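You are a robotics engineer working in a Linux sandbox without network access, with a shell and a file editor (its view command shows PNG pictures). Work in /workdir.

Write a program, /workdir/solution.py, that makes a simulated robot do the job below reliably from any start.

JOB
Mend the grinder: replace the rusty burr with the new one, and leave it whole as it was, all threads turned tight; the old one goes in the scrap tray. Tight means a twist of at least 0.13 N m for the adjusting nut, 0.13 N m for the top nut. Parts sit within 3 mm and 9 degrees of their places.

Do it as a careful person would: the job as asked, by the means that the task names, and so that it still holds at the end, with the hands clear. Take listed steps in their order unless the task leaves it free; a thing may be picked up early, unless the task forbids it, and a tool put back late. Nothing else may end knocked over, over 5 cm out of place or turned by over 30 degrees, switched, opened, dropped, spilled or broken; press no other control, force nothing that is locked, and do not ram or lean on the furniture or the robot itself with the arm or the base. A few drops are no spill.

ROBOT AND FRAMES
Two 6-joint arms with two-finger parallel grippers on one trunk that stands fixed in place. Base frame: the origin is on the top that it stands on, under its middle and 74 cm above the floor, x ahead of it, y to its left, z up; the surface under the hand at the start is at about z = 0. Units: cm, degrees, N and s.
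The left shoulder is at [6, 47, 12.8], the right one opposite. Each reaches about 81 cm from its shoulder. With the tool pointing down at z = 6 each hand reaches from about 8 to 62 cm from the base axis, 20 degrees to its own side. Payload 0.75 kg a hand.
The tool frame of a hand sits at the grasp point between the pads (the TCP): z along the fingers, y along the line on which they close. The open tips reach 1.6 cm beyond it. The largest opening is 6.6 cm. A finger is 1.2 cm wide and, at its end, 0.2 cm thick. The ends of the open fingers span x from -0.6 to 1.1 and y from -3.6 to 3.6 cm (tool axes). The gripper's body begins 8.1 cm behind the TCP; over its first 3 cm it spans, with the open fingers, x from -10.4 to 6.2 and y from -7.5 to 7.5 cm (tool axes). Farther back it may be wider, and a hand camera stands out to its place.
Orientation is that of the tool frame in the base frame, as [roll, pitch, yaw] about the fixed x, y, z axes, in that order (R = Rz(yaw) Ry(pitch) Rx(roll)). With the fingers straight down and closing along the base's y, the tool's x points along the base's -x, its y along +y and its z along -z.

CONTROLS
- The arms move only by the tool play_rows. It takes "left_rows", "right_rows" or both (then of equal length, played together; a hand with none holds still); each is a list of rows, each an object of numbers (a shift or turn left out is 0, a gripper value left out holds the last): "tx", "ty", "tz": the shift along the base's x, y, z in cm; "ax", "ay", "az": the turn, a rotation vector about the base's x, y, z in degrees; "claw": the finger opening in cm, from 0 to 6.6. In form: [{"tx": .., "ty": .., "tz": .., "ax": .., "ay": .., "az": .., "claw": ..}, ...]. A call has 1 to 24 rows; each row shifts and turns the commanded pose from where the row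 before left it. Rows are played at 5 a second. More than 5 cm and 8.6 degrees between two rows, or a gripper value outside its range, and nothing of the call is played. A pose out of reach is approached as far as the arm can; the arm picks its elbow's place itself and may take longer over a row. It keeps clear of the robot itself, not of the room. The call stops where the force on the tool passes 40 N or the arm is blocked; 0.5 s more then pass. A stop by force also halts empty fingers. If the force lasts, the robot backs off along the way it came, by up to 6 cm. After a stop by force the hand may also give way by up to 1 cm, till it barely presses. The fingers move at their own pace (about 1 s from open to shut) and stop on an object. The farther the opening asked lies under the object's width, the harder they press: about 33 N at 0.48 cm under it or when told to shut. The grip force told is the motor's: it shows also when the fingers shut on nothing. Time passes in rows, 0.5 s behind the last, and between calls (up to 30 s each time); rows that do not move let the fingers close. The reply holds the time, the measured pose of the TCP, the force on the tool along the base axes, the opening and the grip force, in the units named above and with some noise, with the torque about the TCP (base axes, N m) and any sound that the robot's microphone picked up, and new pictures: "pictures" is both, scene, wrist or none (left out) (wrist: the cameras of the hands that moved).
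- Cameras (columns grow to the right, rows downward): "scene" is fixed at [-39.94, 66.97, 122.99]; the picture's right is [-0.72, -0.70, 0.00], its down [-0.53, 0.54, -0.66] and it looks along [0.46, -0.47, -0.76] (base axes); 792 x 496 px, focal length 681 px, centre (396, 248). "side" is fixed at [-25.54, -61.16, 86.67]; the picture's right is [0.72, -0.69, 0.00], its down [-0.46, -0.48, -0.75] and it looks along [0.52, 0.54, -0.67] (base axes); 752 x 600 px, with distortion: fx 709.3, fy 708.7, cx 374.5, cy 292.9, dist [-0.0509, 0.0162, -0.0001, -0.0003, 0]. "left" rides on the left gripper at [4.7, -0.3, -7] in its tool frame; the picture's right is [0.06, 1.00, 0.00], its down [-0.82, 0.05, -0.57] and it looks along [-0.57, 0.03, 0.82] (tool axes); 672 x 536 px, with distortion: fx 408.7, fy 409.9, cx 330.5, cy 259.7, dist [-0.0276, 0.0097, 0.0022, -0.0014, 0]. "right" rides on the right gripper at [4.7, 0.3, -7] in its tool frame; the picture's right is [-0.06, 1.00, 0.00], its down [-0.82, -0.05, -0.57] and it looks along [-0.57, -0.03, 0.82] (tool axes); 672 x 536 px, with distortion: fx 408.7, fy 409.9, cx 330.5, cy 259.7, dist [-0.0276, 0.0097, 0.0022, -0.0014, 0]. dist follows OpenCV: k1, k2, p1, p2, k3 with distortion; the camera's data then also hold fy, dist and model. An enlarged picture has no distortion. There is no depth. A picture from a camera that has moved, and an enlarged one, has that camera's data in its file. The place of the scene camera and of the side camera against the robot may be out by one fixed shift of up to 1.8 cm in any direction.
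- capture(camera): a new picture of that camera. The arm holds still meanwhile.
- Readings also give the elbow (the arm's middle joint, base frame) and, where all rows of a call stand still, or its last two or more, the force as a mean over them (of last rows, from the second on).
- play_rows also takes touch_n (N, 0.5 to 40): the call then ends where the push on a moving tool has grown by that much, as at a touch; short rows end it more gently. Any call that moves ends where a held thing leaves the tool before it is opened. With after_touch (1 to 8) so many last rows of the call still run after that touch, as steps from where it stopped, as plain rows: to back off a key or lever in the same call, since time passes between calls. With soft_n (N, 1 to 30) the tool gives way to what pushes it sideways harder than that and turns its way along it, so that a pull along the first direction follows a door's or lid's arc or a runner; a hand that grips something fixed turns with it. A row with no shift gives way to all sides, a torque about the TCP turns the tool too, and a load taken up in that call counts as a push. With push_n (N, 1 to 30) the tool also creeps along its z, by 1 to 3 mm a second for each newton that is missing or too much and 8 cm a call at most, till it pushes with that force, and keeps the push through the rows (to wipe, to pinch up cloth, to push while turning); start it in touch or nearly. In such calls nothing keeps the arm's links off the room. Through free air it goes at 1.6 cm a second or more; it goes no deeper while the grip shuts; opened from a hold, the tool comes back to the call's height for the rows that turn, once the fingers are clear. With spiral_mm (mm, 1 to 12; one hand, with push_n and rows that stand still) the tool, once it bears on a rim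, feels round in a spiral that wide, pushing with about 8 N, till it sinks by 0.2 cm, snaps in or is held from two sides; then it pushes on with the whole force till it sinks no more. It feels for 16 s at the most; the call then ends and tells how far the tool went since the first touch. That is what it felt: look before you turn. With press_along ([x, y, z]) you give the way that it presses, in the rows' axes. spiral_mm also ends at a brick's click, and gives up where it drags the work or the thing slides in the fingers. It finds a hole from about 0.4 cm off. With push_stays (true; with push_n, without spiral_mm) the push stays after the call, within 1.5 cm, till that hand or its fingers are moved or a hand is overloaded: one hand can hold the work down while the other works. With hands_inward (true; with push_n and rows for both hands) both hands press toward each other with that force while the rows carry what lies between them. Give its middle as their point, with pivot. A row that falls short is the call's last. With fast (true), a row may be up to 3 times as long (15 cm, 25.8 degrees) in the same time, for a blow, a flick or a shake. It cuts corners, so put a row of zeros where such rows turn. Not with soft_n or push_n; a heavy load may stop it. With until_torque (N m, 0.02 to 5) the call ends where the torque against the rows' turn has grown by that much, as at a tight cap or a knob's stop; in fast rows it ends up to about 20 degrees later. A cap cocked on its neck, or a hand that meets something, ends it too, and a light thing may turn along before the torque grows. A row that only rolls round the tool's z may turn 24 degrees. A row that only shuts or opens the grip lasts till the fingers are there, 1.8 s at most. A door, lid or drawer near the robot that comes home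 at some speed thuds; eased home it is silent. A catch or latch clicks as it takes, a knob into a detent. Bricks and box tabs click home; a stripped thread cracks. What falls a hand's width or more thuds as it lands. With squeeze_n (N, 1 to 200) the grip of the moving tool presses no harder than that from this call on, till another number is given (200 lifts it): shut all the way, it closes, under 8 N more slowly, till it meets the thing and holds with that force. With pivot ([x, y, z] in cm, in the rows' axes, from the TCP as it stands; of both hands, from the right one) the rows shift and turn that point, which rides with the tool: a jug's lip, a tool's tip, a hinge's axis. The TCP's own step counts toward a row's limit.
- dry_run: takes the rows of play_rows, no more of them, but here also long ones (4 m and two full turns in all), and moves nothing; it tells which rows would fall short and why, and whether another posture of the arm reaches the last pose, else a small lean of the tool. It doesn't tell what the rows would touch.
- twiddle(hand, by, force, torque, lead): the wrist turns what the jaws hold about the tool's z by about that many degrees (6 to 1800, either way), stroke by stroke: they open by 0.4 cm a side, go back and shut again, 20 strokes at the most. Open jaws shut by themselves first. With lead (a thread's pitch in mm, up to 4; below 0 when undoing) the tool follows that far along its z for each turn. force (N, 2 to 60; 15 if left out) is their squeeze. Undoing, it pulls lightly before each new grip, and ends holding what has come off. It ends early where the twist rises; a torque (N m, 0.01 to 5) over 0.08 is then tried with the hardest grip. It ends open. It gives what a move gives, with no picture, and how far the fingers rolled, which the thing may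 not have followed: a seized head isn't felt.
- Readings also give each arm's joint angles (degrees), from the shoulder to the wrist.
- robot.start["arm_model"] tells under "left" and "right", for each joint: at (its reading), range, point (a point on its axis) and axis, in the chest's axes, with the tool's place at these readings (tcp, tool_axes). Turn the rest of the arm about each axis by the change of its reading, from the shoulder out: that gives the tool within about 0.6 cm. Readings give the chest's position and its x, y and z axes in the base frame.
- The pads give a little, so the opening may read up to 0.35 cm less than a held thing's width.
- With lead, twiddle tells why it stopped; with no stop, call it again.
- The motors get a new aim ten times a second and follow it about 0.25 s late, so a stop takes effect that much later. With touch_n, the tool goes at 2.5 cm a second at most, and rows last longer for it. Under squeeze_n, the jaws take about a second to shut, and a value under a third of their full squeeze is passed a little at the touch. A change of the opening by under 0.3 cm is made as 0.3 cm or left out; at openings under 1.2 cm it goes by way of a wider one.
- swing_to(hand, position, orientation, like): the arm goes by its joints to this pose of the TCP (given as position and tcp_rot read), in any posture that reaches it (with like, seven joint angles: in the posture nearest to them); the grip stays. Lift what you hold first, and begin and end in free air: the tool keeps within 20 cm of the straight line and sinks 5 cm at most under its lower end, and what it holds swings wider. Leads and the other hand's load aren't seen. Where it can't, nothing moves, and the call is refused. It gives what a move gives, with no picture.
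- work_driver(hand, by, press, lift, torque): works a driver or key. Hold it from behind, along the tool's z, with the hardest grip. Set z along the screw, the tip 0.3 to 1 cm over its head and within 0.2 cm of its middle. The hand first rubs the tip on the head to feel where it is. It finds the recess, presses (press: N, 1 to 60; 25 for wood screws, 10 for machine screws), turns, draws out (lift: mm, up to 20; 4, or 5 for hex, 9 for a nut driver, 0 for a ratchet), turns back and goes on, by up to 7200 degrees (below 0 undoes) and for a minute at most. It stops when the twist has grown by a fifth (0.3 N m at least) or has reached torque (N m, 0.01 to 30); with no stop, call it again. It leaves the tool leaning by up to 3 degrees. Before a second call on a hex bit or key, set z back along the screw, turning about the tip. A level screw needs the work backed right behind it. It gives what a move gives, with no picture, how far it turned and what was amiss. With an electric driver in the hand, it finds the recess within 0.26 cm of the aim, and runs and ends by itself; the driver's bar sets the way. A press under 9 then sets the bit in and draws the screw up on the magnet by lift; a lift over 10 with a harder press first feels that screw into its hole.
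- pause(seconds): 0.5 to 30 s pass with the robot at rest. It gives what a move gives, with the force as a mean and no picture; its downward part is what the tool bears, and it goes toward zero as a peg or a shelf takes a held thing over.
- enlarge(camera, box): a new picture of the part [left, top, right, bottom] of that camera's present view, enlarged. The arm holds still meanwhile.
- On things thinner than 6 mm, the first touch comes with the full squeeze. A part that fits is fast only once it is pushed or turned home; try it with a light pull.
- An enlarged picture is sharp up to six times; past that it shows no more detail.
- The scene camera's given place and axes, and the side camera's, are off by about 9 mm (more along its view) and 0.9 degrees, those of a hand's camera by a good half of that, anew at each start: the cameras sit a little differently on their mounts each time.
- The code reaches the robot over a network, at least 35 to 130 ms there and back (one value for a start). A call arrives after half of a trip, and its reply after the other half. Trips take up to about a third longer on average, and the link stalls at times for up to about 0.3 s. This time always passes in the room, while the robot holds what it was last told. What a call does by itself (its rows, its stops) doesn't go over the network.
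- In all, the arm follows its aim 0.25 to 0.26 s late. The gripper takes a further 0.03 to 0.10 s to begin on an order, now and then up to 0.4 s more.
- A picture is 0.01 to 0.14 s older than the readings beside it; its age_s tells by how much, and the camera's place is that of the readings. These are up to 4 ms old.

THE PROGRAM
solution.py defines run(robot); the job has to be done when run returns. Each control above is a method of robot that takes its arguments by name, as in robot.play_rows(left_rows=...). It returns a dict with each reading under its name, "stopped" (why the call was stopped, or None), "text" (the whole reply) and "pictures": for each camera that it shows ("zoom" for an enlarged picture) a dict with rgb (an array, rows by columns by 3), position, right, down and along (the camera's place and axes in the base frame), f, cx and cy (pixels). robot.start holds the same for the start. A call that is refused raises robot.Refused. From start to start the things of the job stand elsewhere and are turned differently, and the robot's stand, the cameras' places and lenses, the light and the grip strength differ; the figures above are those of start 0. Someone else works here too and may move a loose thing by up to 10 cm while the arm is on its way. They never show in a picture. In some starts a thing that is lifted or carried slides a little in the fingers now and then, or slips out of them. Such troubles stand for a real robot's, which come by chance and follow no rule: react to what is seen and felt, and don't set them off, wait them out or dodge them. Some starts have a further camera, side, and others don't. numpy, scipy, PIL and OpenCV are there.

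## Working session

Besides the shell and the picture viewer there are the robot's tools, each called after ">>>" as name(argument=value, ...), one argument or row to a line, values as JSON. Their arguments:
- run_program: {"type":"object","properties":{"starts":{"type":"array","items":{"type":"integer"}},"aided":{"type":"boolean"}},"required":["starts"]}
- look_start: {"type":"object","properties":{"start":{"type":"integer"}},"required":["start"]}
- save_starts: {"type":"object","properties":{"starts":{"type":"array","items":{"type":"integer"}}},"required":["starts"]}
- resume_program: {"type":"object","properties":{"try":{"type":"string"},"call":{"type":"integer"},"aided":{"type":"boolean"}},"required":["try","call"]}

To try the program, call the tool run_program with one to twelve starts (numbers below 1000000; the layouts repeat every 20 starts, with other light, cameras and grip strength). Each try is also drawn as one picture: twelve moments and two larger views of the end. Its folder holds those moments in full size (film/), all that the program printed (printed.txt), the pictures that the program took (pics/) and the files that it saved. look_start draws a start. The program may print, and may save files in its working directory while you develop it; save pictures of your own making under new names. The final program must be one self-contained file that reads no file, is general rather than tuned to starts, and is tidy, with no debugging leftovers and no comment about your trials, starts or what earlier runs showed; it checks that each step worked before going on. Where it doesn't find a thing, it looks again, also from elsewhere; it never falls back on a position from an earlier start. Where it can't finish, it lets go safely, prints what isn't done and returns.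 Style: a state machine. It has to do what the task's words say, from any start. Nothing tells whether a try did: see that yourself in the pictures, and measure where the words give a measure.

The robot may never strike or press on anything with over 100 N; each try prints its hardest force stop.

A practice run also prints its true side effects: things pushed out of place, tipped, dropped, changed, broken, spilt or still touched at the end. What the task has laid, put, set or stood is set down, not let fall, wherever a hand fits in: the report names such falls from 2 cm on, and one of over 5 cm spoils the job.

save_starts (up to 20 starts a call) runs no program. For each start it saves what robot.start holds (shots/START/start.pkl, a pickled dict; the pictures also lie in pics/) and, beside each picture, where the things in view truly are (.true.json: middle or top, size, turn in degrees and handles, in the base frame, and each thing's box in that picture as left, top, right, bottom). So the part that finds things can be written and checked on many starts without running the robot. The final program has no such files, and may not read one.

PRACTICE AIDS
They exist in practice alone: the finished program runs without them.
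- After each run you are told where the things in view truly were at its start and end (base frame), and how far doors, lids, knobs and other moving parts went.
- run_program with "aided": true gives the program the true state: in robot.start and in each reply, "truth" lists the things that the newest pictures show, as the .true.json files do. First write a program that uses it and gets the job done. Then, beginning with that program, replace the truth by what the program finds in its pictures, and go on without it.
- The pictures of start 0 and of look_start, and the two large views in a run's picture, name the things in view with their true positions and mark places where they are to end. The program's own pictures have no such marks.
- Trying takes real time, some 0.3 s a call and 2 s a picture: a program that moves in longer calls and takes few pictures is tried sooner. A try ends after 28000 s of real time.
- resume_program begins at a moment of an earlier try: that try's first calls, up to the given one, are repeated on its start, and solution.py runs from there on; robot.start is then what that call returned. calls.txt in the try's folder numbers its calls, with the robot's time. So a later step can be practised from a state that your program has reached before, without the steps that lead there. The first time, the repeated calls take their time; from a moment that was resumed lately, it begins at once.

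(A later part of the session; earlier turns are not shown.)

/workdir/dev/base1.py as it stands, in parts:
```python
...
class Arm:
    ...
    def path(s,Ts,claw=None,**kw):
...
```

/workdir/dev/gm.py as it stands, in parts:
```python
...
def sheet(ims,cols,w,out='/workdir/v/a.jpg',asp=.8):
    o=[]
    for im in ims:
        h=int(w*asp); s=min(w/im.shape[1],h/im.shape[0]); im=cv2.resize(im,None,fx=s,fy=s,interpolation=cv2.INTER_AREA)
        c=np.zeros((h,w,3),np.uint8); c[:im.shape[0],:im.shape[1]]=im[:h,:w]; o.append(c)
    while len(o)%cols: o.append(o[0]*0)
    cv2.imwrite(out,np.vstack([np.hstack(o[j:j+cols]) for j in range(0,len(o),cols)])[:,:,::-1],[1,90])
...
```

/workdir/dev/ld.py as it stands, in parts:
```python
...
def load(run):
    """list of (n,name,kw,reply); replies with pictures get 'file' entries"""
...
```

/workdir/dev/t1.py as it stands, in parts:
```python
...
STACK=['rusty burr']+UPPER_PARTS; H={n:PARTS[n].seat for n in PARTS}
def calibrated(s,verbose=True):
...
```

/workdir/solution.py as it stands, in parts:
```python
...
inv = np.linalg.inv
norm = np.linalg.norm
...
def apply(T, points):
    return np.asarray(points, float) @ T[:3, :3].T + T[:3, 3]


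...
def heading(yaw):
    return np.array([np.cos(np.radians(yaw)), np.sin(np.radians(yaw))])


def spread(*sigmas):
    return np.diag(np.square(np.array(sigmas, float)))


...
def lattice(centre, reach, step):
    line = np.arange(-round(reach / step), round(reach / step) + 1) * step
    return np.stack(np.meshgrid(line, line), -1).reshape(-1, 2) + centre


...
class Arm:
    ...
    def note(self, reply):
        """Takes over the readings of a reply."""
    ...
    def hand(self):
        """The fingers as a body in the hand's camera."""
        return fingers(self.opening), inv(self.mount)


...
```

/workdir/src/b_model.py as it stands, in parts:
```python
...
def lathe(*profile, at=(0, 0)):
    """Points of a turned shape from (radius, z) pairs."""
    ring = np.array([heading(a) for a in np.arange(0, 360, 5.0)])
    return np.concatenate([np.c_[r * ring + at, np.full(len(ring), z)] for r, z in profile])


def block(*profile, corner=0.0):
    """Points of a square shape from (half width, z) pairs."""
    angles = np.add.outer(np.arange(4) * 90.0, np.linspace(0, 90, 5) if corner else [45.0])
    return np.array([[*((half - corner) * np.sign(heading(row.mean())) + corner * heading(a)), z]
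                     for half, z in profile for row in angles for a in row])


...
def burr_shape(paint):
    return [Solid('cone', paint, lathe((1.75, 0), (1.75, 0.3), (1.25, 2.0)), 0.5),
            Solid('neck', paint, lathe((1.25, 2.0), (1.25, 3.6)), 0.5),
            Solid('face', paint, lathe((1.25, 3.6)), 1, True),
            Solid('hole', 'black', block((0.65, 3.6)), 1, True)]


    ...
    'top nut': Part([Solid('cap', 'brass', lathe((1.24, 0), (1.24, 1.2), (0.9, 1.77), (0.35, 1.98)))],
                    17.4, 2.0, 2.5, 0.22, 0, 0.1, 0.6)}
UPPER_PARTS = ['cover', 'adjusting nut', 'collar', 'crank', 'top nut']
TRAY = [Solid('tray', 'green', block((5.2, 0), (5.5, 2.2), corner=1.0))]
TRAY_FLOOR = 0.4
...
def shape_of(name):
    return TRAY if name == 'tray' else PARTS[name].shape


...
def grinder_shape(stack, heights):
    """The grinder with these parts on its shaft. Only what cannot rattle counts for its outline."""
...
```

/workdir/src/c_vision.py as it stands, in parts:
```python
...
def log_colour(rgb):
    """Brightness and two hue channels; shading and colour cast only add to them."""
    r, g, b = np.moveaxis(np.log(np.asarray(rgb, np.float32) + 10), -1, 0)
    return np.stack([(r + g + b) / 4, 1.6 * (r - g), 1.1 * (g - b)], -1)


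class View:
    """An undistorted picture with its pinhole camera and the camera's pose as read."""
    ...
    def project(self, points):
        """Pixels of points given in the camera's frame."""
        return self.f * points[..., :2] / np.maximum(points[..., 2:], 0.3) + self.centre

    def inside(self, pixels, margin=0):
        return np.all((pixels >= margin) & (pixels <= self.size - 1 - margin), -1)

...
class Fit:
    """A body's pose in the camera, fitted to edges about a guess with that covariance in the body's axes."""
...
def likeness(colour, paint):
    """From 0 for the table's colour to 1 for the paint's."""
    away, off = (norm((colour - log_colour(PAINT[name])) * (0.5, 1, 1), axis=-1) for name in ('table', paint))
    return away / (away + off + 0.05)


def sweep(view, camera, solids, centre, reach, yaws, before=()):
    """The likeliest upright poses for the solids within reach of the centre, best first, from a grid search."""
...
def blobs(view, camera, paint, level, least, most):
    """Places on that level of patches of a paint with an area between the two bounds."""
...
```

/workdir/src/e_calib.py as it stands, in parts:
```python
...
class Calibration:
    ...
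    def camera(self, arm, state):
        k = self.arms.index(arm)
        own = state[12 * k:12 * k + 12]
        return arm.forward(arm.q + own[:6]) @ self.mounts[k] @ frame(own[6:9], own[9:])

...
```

View /workdir/v/a.jpg

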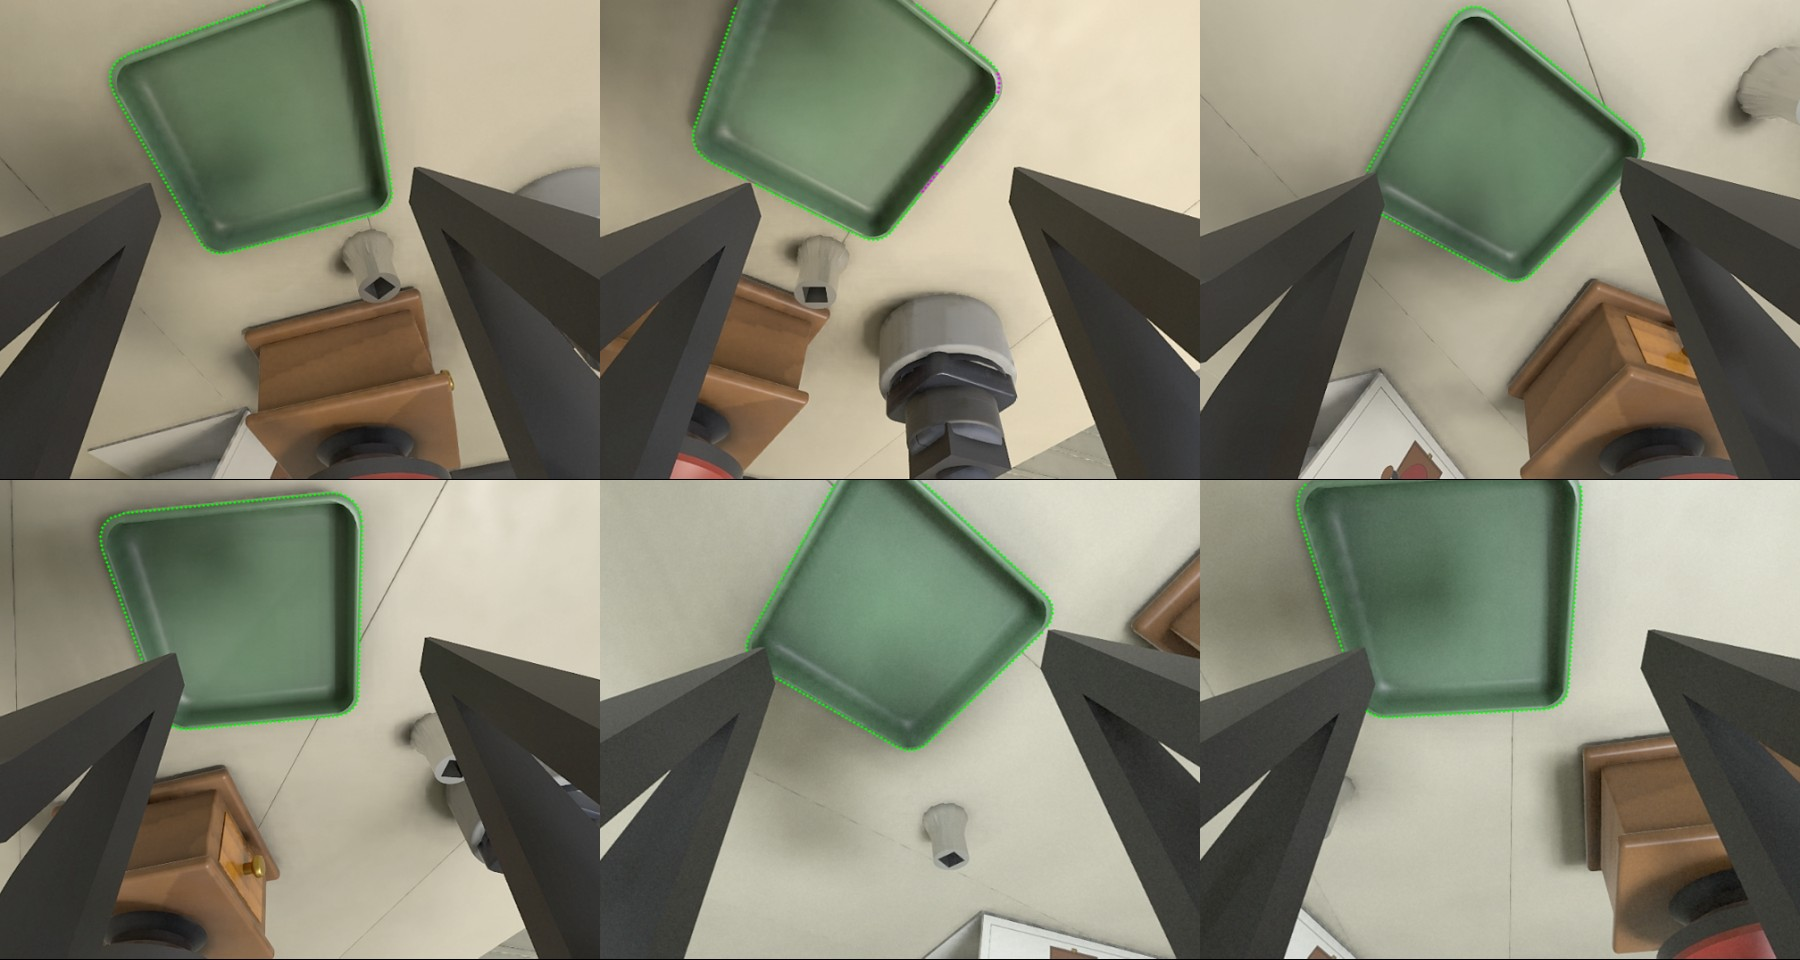

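```bash
cd /workdir && python - <<'E'
s=open('src/b_model.py').read()
s=s.replace("lathe((1.75, 0), (1.75, 0.3), (1.25, 2.0)), 0.5)","lathe((1.71, 0), (1.71, 0.3), (1.25, 2.0)), 0.3)").replace("block((0.65, 3.6))","block((0.68, 3.6))")
s=s.replace("block((5.2, 0), (5.5, 2.2), corner=1.0)","block((5.2, 0), (5.5, 1.6), (5.5, 2.2), corner=1.2)")
s=s.replace("17.4, 2.0, 2.5, 0.22, 0, 0.1, 0.6)","17.4, 2.0, 2.5, 0.3, 0, 0.1, 0.6)")
open('src/b_model.py','w').write(s)
E
python - <<'E'
import json,glob,numpy as np,pickle
for i in range(20):
    T={}
    for f in glob.glob(f'/workdir/shots/{i}/pics/*.true.json')+glob.glob(f'/workdir/shots/{i}/*.true.json'):
        d=json.load(open(f)); d=d if isinstance(d,list) else d.get('things',d)
        for t in d: T[t['name']]=t
    g=np.array(T['top nut']['centre'][:2]); o=[]
    for n in('top nut','burr','boxmill scrap','leaflet'):
        if n not in T: o.append(n+' ?'); continue
        p=np.array(T[n].get('centre',T[n].get('top'))[:2]); o.append('(%5.1f,%5.1f) L%2.0f R%2.0f g%2.0f'%(*p,np.hypot(*(p-(6,47))),np.hypot(*(p-(6,-47))),np.hypot(*(p-g))))
    print(i,'yaw %4.0f'%T['top nut']['yaw'],' | '.join(o),'%4.0f'%T['leaflet']['yaw'],set(T)-{'top nut','burr','boxmill scrap','leaflet','grinder','grinder crank','adjusting nut','locking collar','hopper cover','rusty burr'} or '')
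E
cat > dev/t5.py <<'E'
from t1 import *
for s in map(int,sys.argv[1:]):
    arms,T,shots,cal=calibrated(s,False); c=T['burr']; print(s,c['centre'])
    for k,(a,st,p) in enumerate(shots[:9]):
        a.note(st); v=View(pic(p)); t0=time.time()
        bf=[(grinder_shape(STACK,H),inv(a.camera)@cal.grinder),a.hand()]
        C=sweep(v,a.camera,shape_of('burr'),(22,0,0),36,np.arange(0,90,22.5),bf); t1=time.time(); o=[]
        for P in C[:4]:
            f=Fit(v,shape_of('burr'),inv(a.camera)@P,spread(.4,.4,.3,.5,.5,10),5,before=bf); W=a.camera@f.pose
            o.append('%s %.2f/%d (%.0f,%.0f)'%('*' if norm(W[:2,3]-c['centre'][:2])<2 else ' ',f.support,len(f.hit),*W[:2,3]))
        print('  ',k,'%.1fs %.1fs'%(t1-t0,time.time()-t1),' | '.join(o),'green',[(round(A),np.round(q-T['boxmill scrap']['top'][:2],1).tolist()) for A,q in blobs(v,a.camera,'green',2,30,200)])
E
python dev/t5.py 0 14 8 13
```

```text
0 yaw  -92 ( 16.2,  7.6) L41 R56 g 0 | ( 11.8, -3.3) L51 R44 g12 | ( 14.9,-13.3) L61 R35 g21 | ( 35.8, 32.9) L33 R85 g32  -87 
1 yaw  -43 ( 29.7, 10.7) L43 R62 g 0 | ( 33.4, -6.4) L60 R49 g17 | ( 35.0,-20.0) L73 R40 g31 | ( 55.3, 27.4) L53 R89 g31 -100 {'scrap tray'}
2 yaw -103 ( 30.9, 10.2) L44 R62 g 0 | ( 20.3, -1.6) L51 R48 g16 | ( 33.5,-12.2) L65 R44 g23 | ( 58.4, 19.9) L59 R85 g29  -96 {'scrap tray'}
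3 yaw -105 ( 27.5, 11.1) L42 R62 g 0 | ( 12.9,-10.0) L57 R38 g26 | ( 30.6, -9.0) L61 R45 g20 | ( 53.7, 23.5) L53 R85 g29 -108 {'scrap tray'}
4 yaw -152 ( 21.3, 10.9) L39 R60 g 0 | (  9.1, -4.2) L51 R43 g19 | ( 16.9,-16.1) L64 R33 g27 | ( 47.9, 35.2) L44 R92 g36  -97 
5 yaw -104 ( 21.9, 11.5) L39 R61 g 0 | ( 17.2,-12.3) L60 R36 g24 | ( 27.9,-11.3) L62 R42 g24 | ( 52.0, 25.3) L51 R86 g33  -98 {'scrap tray'}
6 yaw  -78 ( 26.3,  5.4) L46 R56 g 0 | ( 19.4,-29.6) L78 R22 g36 | ( 31.4,-12.1) L64 R43 g18 | ( 54.7, 21.2) L55 R84 g32  -86 {'scrap tray'}
7 yaw -131 ( 16.7,  0.9) L47 R49 g 0 | ( 17.0,-19.6) L68 R30 g21 | ( 30.0,-20.0) L71 R36 g25 | ( 47.4, 27.9) L46 R86 g41  -97 {'scrap tray'}
8 yaw  -94 ( 34.5, -3.6) L58 R52 g 0 | ( 24.2,-15.9) L65 R36 g16 | ( 35.0,-20.0) L73 R40 g16 | ( 56.6, 40.6) L51 R101 g49  -81 {'scrap tray'}
9 yaw -135 ( 19.1, 16.4) L33 R65 g 0 | ( 30.0, -8.0) L60 R46 g27 | ( 25.0,-20.0) L70 R33 g37 | ( 46.0, 25.9) L45 R83 g29  -97 {'scrap tray'}
10 yaw -107 ( 31.0,  4.9) L49 R58 g 0 | ( 21.2,-11.2) L60 R39 g19 | ( 22.3,-23.0) L72 R29 g29 | ( 56.5, 29.7) L53 R92 g36  -85 {'scrap tray'}
11 yaw -119 ( 24.9,  8.0) L43 R58 g 0 | (  9.6, -7.2) L54 R40 g22 | ( 30.0,-20.0) L71 R36 g28 | ( 59.1, 35.5) L54 R98 g44  -81 {'scrap tray'}
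12 yaw  -73 ( 17.1, 12.6) L36 R61 g 0 | ( 15.3, -5.7) L54 R42 g18 | ( 28.0,-11.8) L63 R42 g27 | ( 50.2, 23.9) L50 R84 g35  -99 
13 yaw  -82 ( 14.0,-11.7) L59 R36 g 0 | ( 39.1,-13.9) L69 R47 g25 | ( 29.1,-27.0) L78 R31 g21 | ( 51.7, 21.3) L52 R82 g50  -78 {'scrap tray'}
14 yaw  -53 ( 21.9, 15.2) L36 R64 g 0 | (  8.3, -1.8) L49 R45 g22 | ( 22.4, -4.9) L54 R45 g20 | ( 52.2, 25.6) L51 R86 g32 -100 
15 yaw -141 ( 29.8, 11.7) L43 R63 g 0 | ( 22.2,-15.7) L65 R35 g28 | ( 36.0,-12.2) L66 R46 g25 | ( 61.8, 20.2) L62 R87 g33  -86 {'scrap tray'}
16 yaw -145 ( 17.6,  4.7) L44 R53 g 0 | ( 14.6,-17.8) L65 R30 g23 | ( 30.0,-20.0) L71 R36 g28 | ( 59.3, 26.5) L57 R91 g47  -89 {'scrap tray'}
17 yaw  -50 ( 20.0, 13.2) L37 R62 g 0 | ( 10.5,-11.7) L59 R36 g27 | ( 30.0,-20.0) L71 R36 g35 | ( 57.4, 22.3) L57 R86 g38  -86 {'scrap tray'}
0 [11.8, -3.3, 1.8]
   0 4.7s 0.0s * 0.00/0 (13,-4) |   0.20/24 (-4,-6) |   0.51/22 (-2,-7) |   0.56/29 (-2,2) green []
   1 5.3s 0.0s * 1.00/14 (13,-3) | * 0.91/11 (13,-3) | * 0.69/13 (13,-3) |   0.47/15 (46,28) green [(95, [0.2, 0.4])]
   2 3.3s 0.0s   0.41/34 (31,23) |   0.47/32 (31,23) |   0.41/32 (31,23) |   0.28/23 (44,30) green []
   3 4.1s 0.0s * 0.95/37 (12,-4) | * 0.95/37 (12,-4) |   0.53/26 (2,4) |   0.42/29 (4,1) green [(112, [0.5, -0.5])]
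   4 5.8s 0.1s * 0.99/36 (12,-4) | * 0.95/35 (12,-4) |   0.44/38 (2,-3) | * 0.72/36 (12,-4) green [(111, [0.4, -0.4])]
   5 3.7s 0.0s   0.64/26 (13,-5) |   0.65/24 (13,-5) |   0.62/26 (13,-5) |   0.60/25 (13,-5) green [(101, [0.8, -0.5])]
   6 5.3s 0.1s * 0.99/26 (13,-3) | * 0.99/29 (13,-3) | * 0.76/25 (13,-3) | * 0.76/25 (13,-3) green [(80, [-0.4, 0.3])]
   7 5.7s 0.0s   0.38/28 (-5,-3) |   0.36/28 (-6,-3) |   0.45/33 (-2,-4) |   0.57/37 (3,2) green []
   8 6.7s 0.1s * 1.00/58 (13,-3) | * 0.99/59 (13,-3) | * 0.72/59 (13,-3) |   0.45/31 (30,20) green [(88, [-0.3, -0.1])]
14 [8.3, -1.8, 1.8]
   0 6.1s 0.1s * 0.99/32 (8,-2) | * 0.79/30 (8,-1) |   0.44/29 (-2,3) |   0.44/26 (-5,-3) green []
   1 5.9s 0.1s   0.53/15 (1,-0) |   0.24/21 (1,0) |   0.47/40 (3,2) |   0.67/14 (1,-0) green [(120, [-0.0, 0.5])]
   2 3.1s 0.0s   0.56/21 (49,36) |   0.42/16 (44,13) |   0.37/25 (47,17) |   0.69/22 (54,26) green []
   3 4.1s 0.0s * 0.99/29 (8,-1) | * 0.92/30 (8,-1) | * 0.76/32 (8,-1) | * 0.84/31 (8,-1) green [(105, [0.9, -0.1])]
   4 5.9s 0.0s   0.45/29 (-1,-2) |   0.48/25 (-1,-1) |   0.34/33 (-1,-1) |   0.55/35 (-2,-1) green [(120, [-0.0, 0.2])]
   5 3.8s 0.0s   0.41/38 (27,-6) |   0.21/39 (18,-2) |   0.24/41 (18,-2) |   0.32/27 (18,-1) green [(110, [-0.2, -0.2])]
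   6 5.7s 0.0s   0.20/29 (53,26) |   0.50/19 (46,16) |   0.28/27 (53,26) |   0.23/21 (46,16) green [(108, [0.4, 0.5])]
   7 8.4s 0.1s * 0.96/35 (8,-1) | * 0.95/36 (8,-1) |   0.33/27 (-4,-6) |   0.39/28 (-7,-2) green [(64, [-2.2, 0.0])]
   8 5.5s 0.1s   0.47/26 (55,29) |   0.44/24 (54,27) |   0.34/30 (43,16) |   0.66/27 (54,26) green [(57, [1.8, 2.3])]
8 [24.2, -15.9, 1.8]
   0 4.6s 0.0s   0.43/29 (-1,2) |   0.79/22 (-3,-5) |   0.54/28 (-1,2) |   0.51/31 (3,2) green []
   1 6.8s 0.1s * 1.00/20 (26,-16) | * 1.00/21 (26,-16) | * 0.85/22 (26,-16) | * 0.66/21 (26,-16) green []
   2 3.4s 0.0s   0.33/19 (56,32) |   0.51/21 (54,29) |   0.68/23 (54,29) |   0.65/19 (55,31) green []
   3 6.2s 0.1s * 0.95/54 (25,-16) | * 0.92/55 (25,-16) |   0.57/20 (-1,9) |   0.49/27 (2,2) green []
   4 5.5s 0.0s * 1.00/37 (25,-16) | * 0.97/39 (25,-16) |   0.54/48 (1,-2) |   0.51/26 (40,-24) green [(32, [0.7, -3.4])]
   5 3.8s 0.1s * 0.97/42 (25,-16) | * 0.91/42 (25,-16) | * 0.78/42 (25,-16) |   0.31/27 (39,-23) green [(117, [0.9, 0.4])]
   6 5.6s 0.1s   0.18/22 (54,36) |   0.45/19 (54,35) |   0.43/20 (55,36) |   0.26/20 (54,35) green []
   7 5.4s 0.1s   0.44/55 (32,-23) |   0.39/57 (32,-23) |   0.50/57 (32,-23) |   0.50/57 (32,-23) green [(54, [-1.7, 0.4])]
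   8 6.5s 0.1s   0.61/20 (13,33) | * 1.00/33 (25,-16) |   0.45/20 (14,33) |   0.18/30 (57,23) green []
13 [39.1, -13.9, 1.8]
   0 5.9s 0.1s   0.59/23 (-5,-5) |   0.39/24 (-4,-4) |   0.54/24 (-3,2) |   0.38/30 (2,2) green []
   1 5.4s 0.0s * 1.00/18 (39,-14) | * 1.00/19 (39,-14) | * 0.77/21 (39,-14) | * 0.89/20 (39,-14) green [(113, [-0.0, 0.4])]
   2 3.5s 0.1s   0.33/25 (46,30) |   0.46/21 (47,31) |   0.61/24 (44,30) |   0.22/14 (46,12) green []
   3 5.3s 0.1s   0.51/27 (-0,6) |   0.51/28 (1,3) |   0.60/24 (-4,4) |   0.44/24 (-2,9) green []
   4 6.7s 0.0s   0.48/17 (7,31) |   0.00/0 (-10,4) |   0.00/0 (-10,4) |   0.00/0 (-10,4) green [(121, [0.2, 0.2])]
   5 4.3s 0.1s * 1.00/30 (40,-14) | * 1.00/31 (40,-14) | * 0.79/29 (40,-14) | * 0.73/28 (40,-14) green [(121, [0.3, 0.2])]
   6 6.9s 0.0s * 0.93/46 (39,-14) | * 0.94/48 (39,-14) |   0.58/24 (1,1) | * 0.71/48 (39,-14) green [(50, [0.5, 3.3])]
   7 7.1s 0.0s * 0.96/28 (39,-14) | * 0.97/29 (39,-14) | * 0.69/30 (39,-14) | * 0.71/29 (40,-14) green []
   8 5.9s 0.1s   0.49/31 (-3,5) |   0.50/31 (-3,5) |   0.40/35 (3,2) |   0.55/37 (3,1) green []Traceback (most recent call last):
  File "<stdin>", line 11, in <module>
KeyError: 'leaflet'
```

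```bash
cd /workdir && cat > dev/t6.py <<'E'
from t1 import *
ims=[]
cells=lattice((20,0),45,1)
for s in (0,14,8,13,4,9,1,6):
    arms,T,shots,cal=calibrated(s,False); votes=np.zeros(len(cells)); orth=np.zeros((len(cells),3))
    for k,(a,st,p) in enumerate(shots):
        if 'zoom' in p['file'] or (k>5 and sum(x[0] is a for x in shots[6:k])>=3): continue
        a.note(st); v=View(pic(p)); cam=a.camera
        seen=apply(inv(cam),np.c_[cells,np.zeros(len(cells))]); px=v.project(seen)
        ok=v.inside(px,3)&(seen[:,2]>5)&(norm(cells-cam[:2,3],axis=1)<45)
        rgb=cv2.remap(cv2.GaussianBlur(v.rgb,(0,0),1.5),px[None,:,0].astype(np.float32),px[None,:,1].astype(np.float32),cv2.INTER_LINEAR)[0]
        col=log_colour(rgb); ref=np.median(col[ok&(likeness(col,'black')<.35)],0)
        d=col-ref; good=ok&(norm(d[:,1:],axis=1)<.06)&(np.abs(d[:,0])<.3)
        votes+=good
    im=np.zeros((91,91,3),np.uint8); im[:]=(np.minimum(votes,3)*80).reshape(91,91,1); im=cv2.resize(im,None,fx=6,fy=6,interpolation=cv2.INTER_NEAREST)
    P=lambda p:(int((p[0]+25.5)*6),int((p[1]+45.5)*6))
    for n,r in(('top nut',7),('burr',1.7),('boxmill scrap',5.5)): cv2.circle(im,P(T[n].get('centre',T[n].get('top'))),int(6*r),(255,0,0),1)
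    l=T['leaflet']; c=np.array(l['centre'][:2]); u,w=heading(l['yaw'])*l['size'][0]/2,heading(l['yaw']+90)*l['size'][1]/2
    cv2.polylines(im,[np.array([P(c+u+w),P(c+u-w),P(c-u-w),P(c-u+w)])],True,(0,255,0),1); cv2.circle(im,P((0,0)),6,(0,0,255),-1)
    ims.append(im[::-1].copy())
sheet(ims,4,490,asp=1)
E
python dev/t6.py
```

```text
(no output)
```

View /workdir/v/a.jpg

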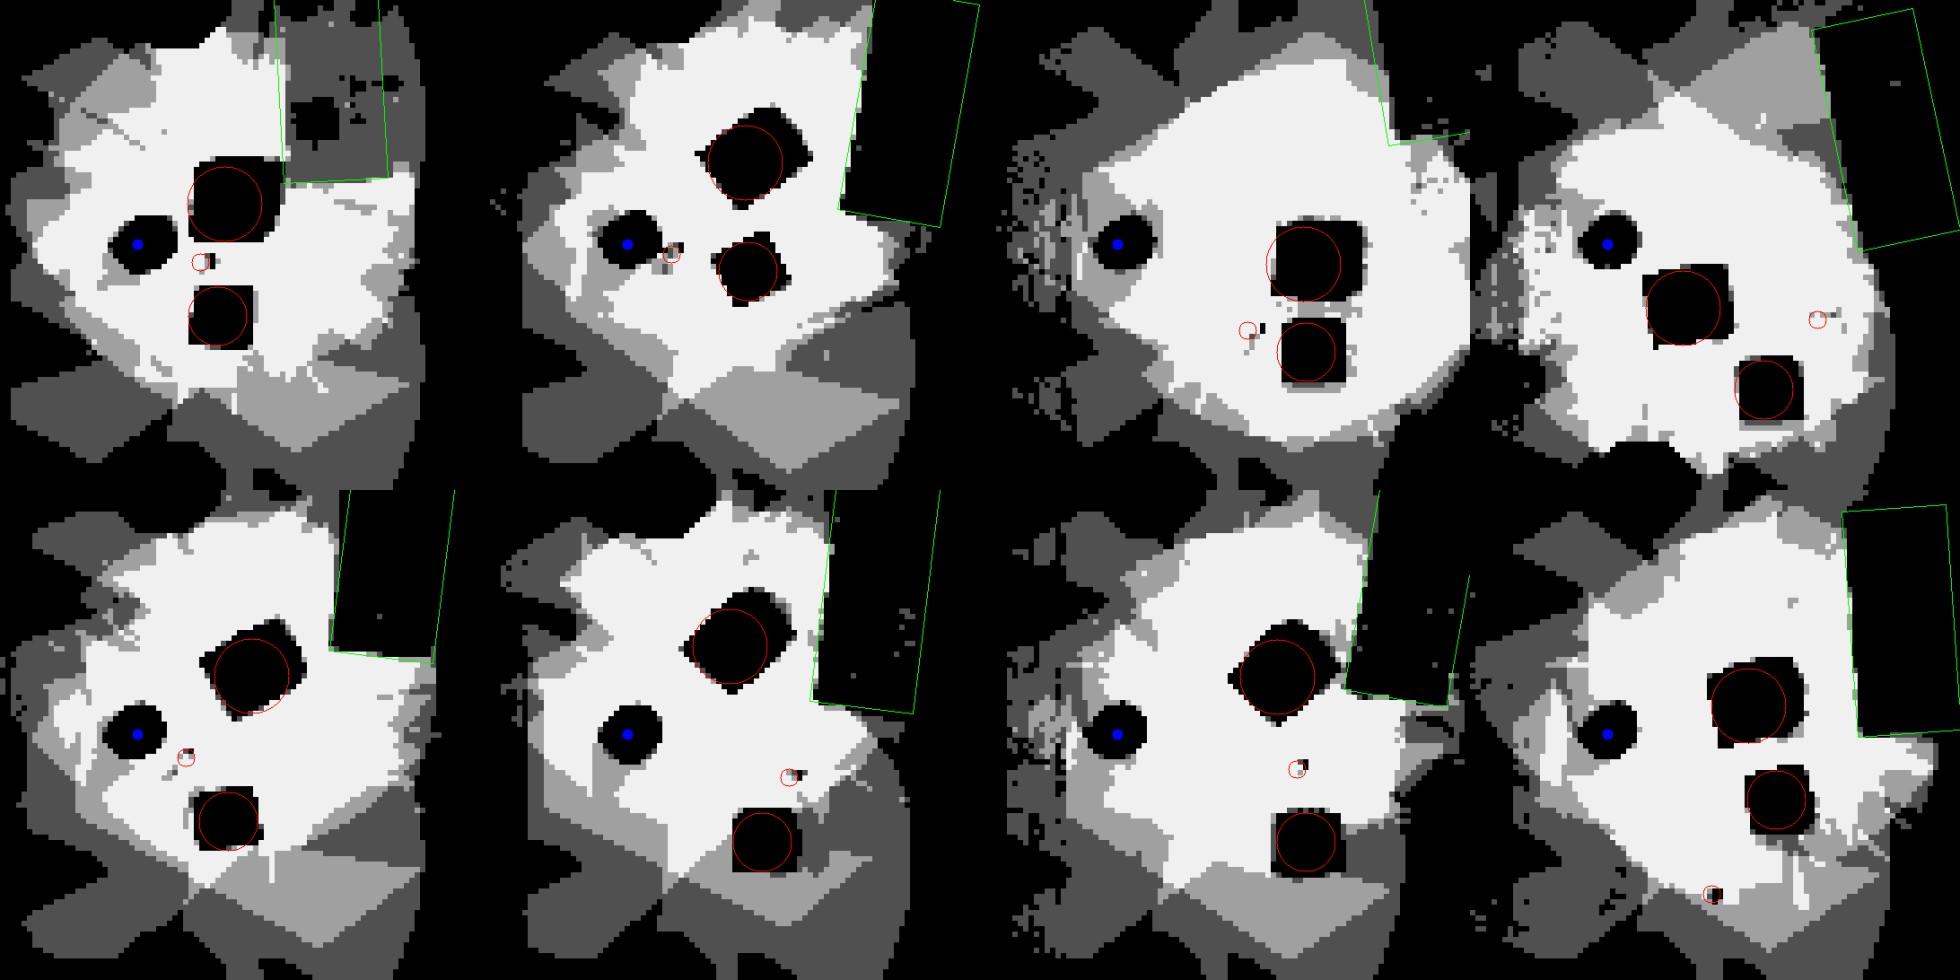

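```bash
cd /workdir && cat dev/e9.py; python - <<'E'
import sys; sys.path.insert(0,'dev')
from ld import *
L=load('runs/015_start3')
for n,name,kw,r in L:
    if 'left_position' in r and r['left_position'][2]<4.5 and name=='play_rows':
        rows=kw['left_rows']; print(n,len(rows),'dz %.2f'%sum(x.get('tz',0) for x in rows),r['left_position'],r['left_wrist_force'],r['left_opening'],r['left_grip_force'],r['stopped'])
L=load('runs/021_start14')
for n,name,kw,r in L:
    if name=='dry_run': print({k:v for k,v in r.items() if k not in('state','pictures')}); 
    if name=='dry_run' and n%3==0: break
E
cat dev/e13.py
```

```text
def run(robot):
    robot=Rec(robot); arms,cal,kw=unsnap(robot); A=arms[0]; stack=list(SEAT)[1:-1]
    c=cal.grinder[:2,3]; o=A.outward(c); g=yaw_of(cal.grinder); z=1.62
    A.glide(pointing_down([*c,25],g+180))
    take(robot,A,cal,stack,17.75,g+180,3.8); z=A.pose[2,3]-16; A.creep(pointing_down([*c,21.5],g+180)); stack.pop()
    put(robot,A,(32,30),z,20); tr(robot,'grinder crank',cam='left'); snap(robot,cal)
    tour(robot,A,cal,stack,17,2.5); zoom_on(robot,A,cal,16,8,'scene'); snap(robot,cal)
    take(robot,A,cal,stack,16.85,o,4.2); z=A.pose[2,3]-15.1; c=cal.grinder[:2,3]
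    A.creep(pointing_down([*c,21.5],o)); show(A,'lift'); tr(robot,'locking collar','grinder',cam='left'); A.look((230,110,430,270))
    put(robot,A,(17,27),z,-60); tr(robot,'locking collar',cam='left'); stack.pop()
    tour(robot,A,cal,stack,16.5,2.8); zoom_on(robot,A,cal,16,8,'scene'); snap(robot,cal)
    A.grip(5.6); T=pointing_down([*c,22],o-160); A.glide(T); A.settle(T); sight(A,cal,stack); c=cal.grinder[:2,3]
    z=14; A.creep(pointing_down([*c,z+1.7],o-160),1)
    for s in range(9):
        A.spin(-160-A.q[5])
        SEAT['adjusting nut']=z
        sight(A,cal,stack); c=cal.grinder[:2,3]
        T=pointing_down([*c,z+1.7],facing(A.pose)); n=robot.n; A.settle(T,.08,.15); show(A,'set %d'%(robot.n-n))
        A.grip(0)
        A.spin(320); show(A,'  spun')
        snap(robot,cal)
        A.grip(5.6); t=tr(robot,'adjusting nut','grinder',cam='left'); cal.loosen(.05,.5); z=t['adjusting nut']['foot_top_z'][0]
141 9 dz -22.69 [32.17, 29.19, 3.47] [0.8, 0.0, 1.7] 2.48 29.8 None
142 2 dz -0.43 [32.21, 29.41, 2.94] [0.5, -0.1, 0.3] 2.48 29.7 None
143 2 dz -0.43 [32.23, 29.37, 2.53] [0.3, -0.3, 2.0] 2.48 30.1 None
144 2 dz -0.43 [32.29, 29.5, 2.15] [0.2, -0.9, 1.7] 2.48 30.5 None
145 2 dz -0.19 [32.31, 29.43, 1.78] [-1.9, 1.1, 2.0] 2.48 29.7 None
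146 1 dz 0.00 [32.45, 29.36, 1.74] [0.4, 0.4, 0.9] 4.96 0.0 None
186 9 dz -22.65 [17.05, 26.95, 3.45] [0.3, -0.3, 1.4] 2.69 29.9 None
187 2 dz -0.37 [17.02, 26.71, 2.68] [-0.6, 2.9, 0.5] 2.69 29.4 None
188 2 dz -0.47 [17.11, 26.42, 2.38] [-0.7, -0.9, 1.0] 2.69 30.3 None
189 2 dz -0.69 [17.07, 26.57, 1.98] [-3.9, 2.4, 15.5] 2.69 29.9 None
190 2 dz -0.34 [17.11, 26.49, 1.7] [-4.5, 7.6, 30.2] 2.69 30.0 None
191 1 dz 0.00 [18.02, 26.91, 1.73] [4.8, 13.5, 31.8] 4.79 0.0 None
{'stopped': None, 'text': 'right hand would fall short: row 2 (row 2: joint 6 at its end (1 is at the shoulder); short by 20.3 cm and 1.0 degrees; no clear posture reaches the last pose from here)', 'right hand would fall short': 'row 2 (row 2: joint 6 at its end (1 is at the shoulder); short by 20.3 cm and 1.0 degrees; no clear posture reaches the last pose from here)', 'truth': [{'name': 'grinder', 'centre': [21.7, 15.0, 9.3], 'size': [13.6, 14.2, 18.6], 'yaw': -53.0, 'tilt': 0, 'foot_top_z': [0.0, 18.6]}, {'name': 'burr', 'centre': [8.3, -1.8, 1.8], 'size': [3.5, 3.5, 3.6], 'yaw': 14.0, 'tilt': 0, 'foot_top_z': [0.0, 3.6]}, {'name': 'hopper cover', 'centre': [21.9, 15.2, 12.2], 'size': [10.0, 10.0, 3.7], 'yaw': -53.0, 'tilt': 0, 'foot_top_z': [10.3, 14.0]}, {'name': 'locking collar', 'centre': [21.9, 15.2, 15.5], 'size': [2.8, 2.8, 0.9], 'yaw': -53.0, 'tilt': 0, 'foot_top_z': [15.1, 16.0]}, {'name': 'grinder crank', 'centre': [24.5, 11.8, 17.9], 'size': [11.1, 2.6, 3.9], 'yaw': -53.0, 'tilt': 0, 'foot_top_z': [16.0, 19.9]}, {'name': 'adjusting nut', 'centre': [21.9, 15.2, 14.6], 'size': [4.2, 4.2, 1.1], 'yaw': -53.0, 'tilt': 0, 'foot_top_z': [14.0, 15.1]}, {'name': 'top nut', 'centre': [21.9, 15.2, 18.4], 'size': [2.5, 2.5, 2.0], 'yaw': -53.0, 'tilt': 0, 'foot_top_z': [17.4, 19.4]}, {'name': 'boxmill scrap',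 'top': [22.4, -4.9, 0.4], 'size': [10.4, 10.4], 'yaw': 117.0}, {'name': 'scrap tray', 'centre': [22.4, -4.9, 1.1], 'size': [11.0, 11.0, 2.2], 'yaw': 117.0, 'tilt': 0, 'foot_top_z': [0.0, 2.2]}, {'name': 'leaflet', 'centre': [52.2, 25.6, 13.3], 'size': [42.0, 19.3, 26.5], 'yaw': -100.0, 'tilt': 0, 'foot_top_z': [0.0, 26.5]}], 'real': 0.4382741451263428}
def run(robot):
    robot=Rec(robot)
    A,cal,stack=setup(robot,'left'); c=cal.grinder[:2,3]; o=A.outward(c)
    A.grip(3.8)
    T=pointing_down([*c,22],o); A.glide(T); A.settle(T); sight(A,cal,stack); c=cal.grinder[:2,3]
    T=pointing_down([*c,19.15],o); A.creep(T); sight(A,cal,stack); c=cal.grinder[:2,3]; A.settle(pointing_down([*c,19.15],o)); A.grip(0); show(A,'shut')
    def rep(t):
        k=truth(robot.capture(camera='left')); n,g=k['top nut'],k['grinder']
        print(t,'q6 %.1f e6 %.2f'%(A.q[5],(A.aim-A.q)[5]),'Mz',A.moment[2],'Fz',A.force[2],'nut',n['yaw'],n['foot_top_z'][0],'gr',g['yaw'],g['centre'][:2],g['tilt'],extra(A.reply)[12:200])
    def step(by,n=1,**o):
        base=A.aim-A.sag
        return A.play([base+np.eye(6)[5]*by*(k+1)/n for k in range(n)],free=False,**o)
    A.spin(0.1,free=False); rep('start')
    for k in range(10): step(1.5); rep('undo')
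    for k in range(4): step(6); rep('undo')
    step(60,4); rep('undo')
    q=A.solve(shifted(A.pose,(0,0,-.15)),A.q+A.offsets)-A.offsets; A.play([q],free=False); rep('press')
    step(-55,10); rep('do')
    for k in range(22): step(-3); rep('do')
    for k in range(8): step(1.5); rep('undo')
    step(100,6); rep('undo')
    print(step(-140,24,until_torque=.15)); rep('until')
    for k in range(4): step(-2); rep('do')
```

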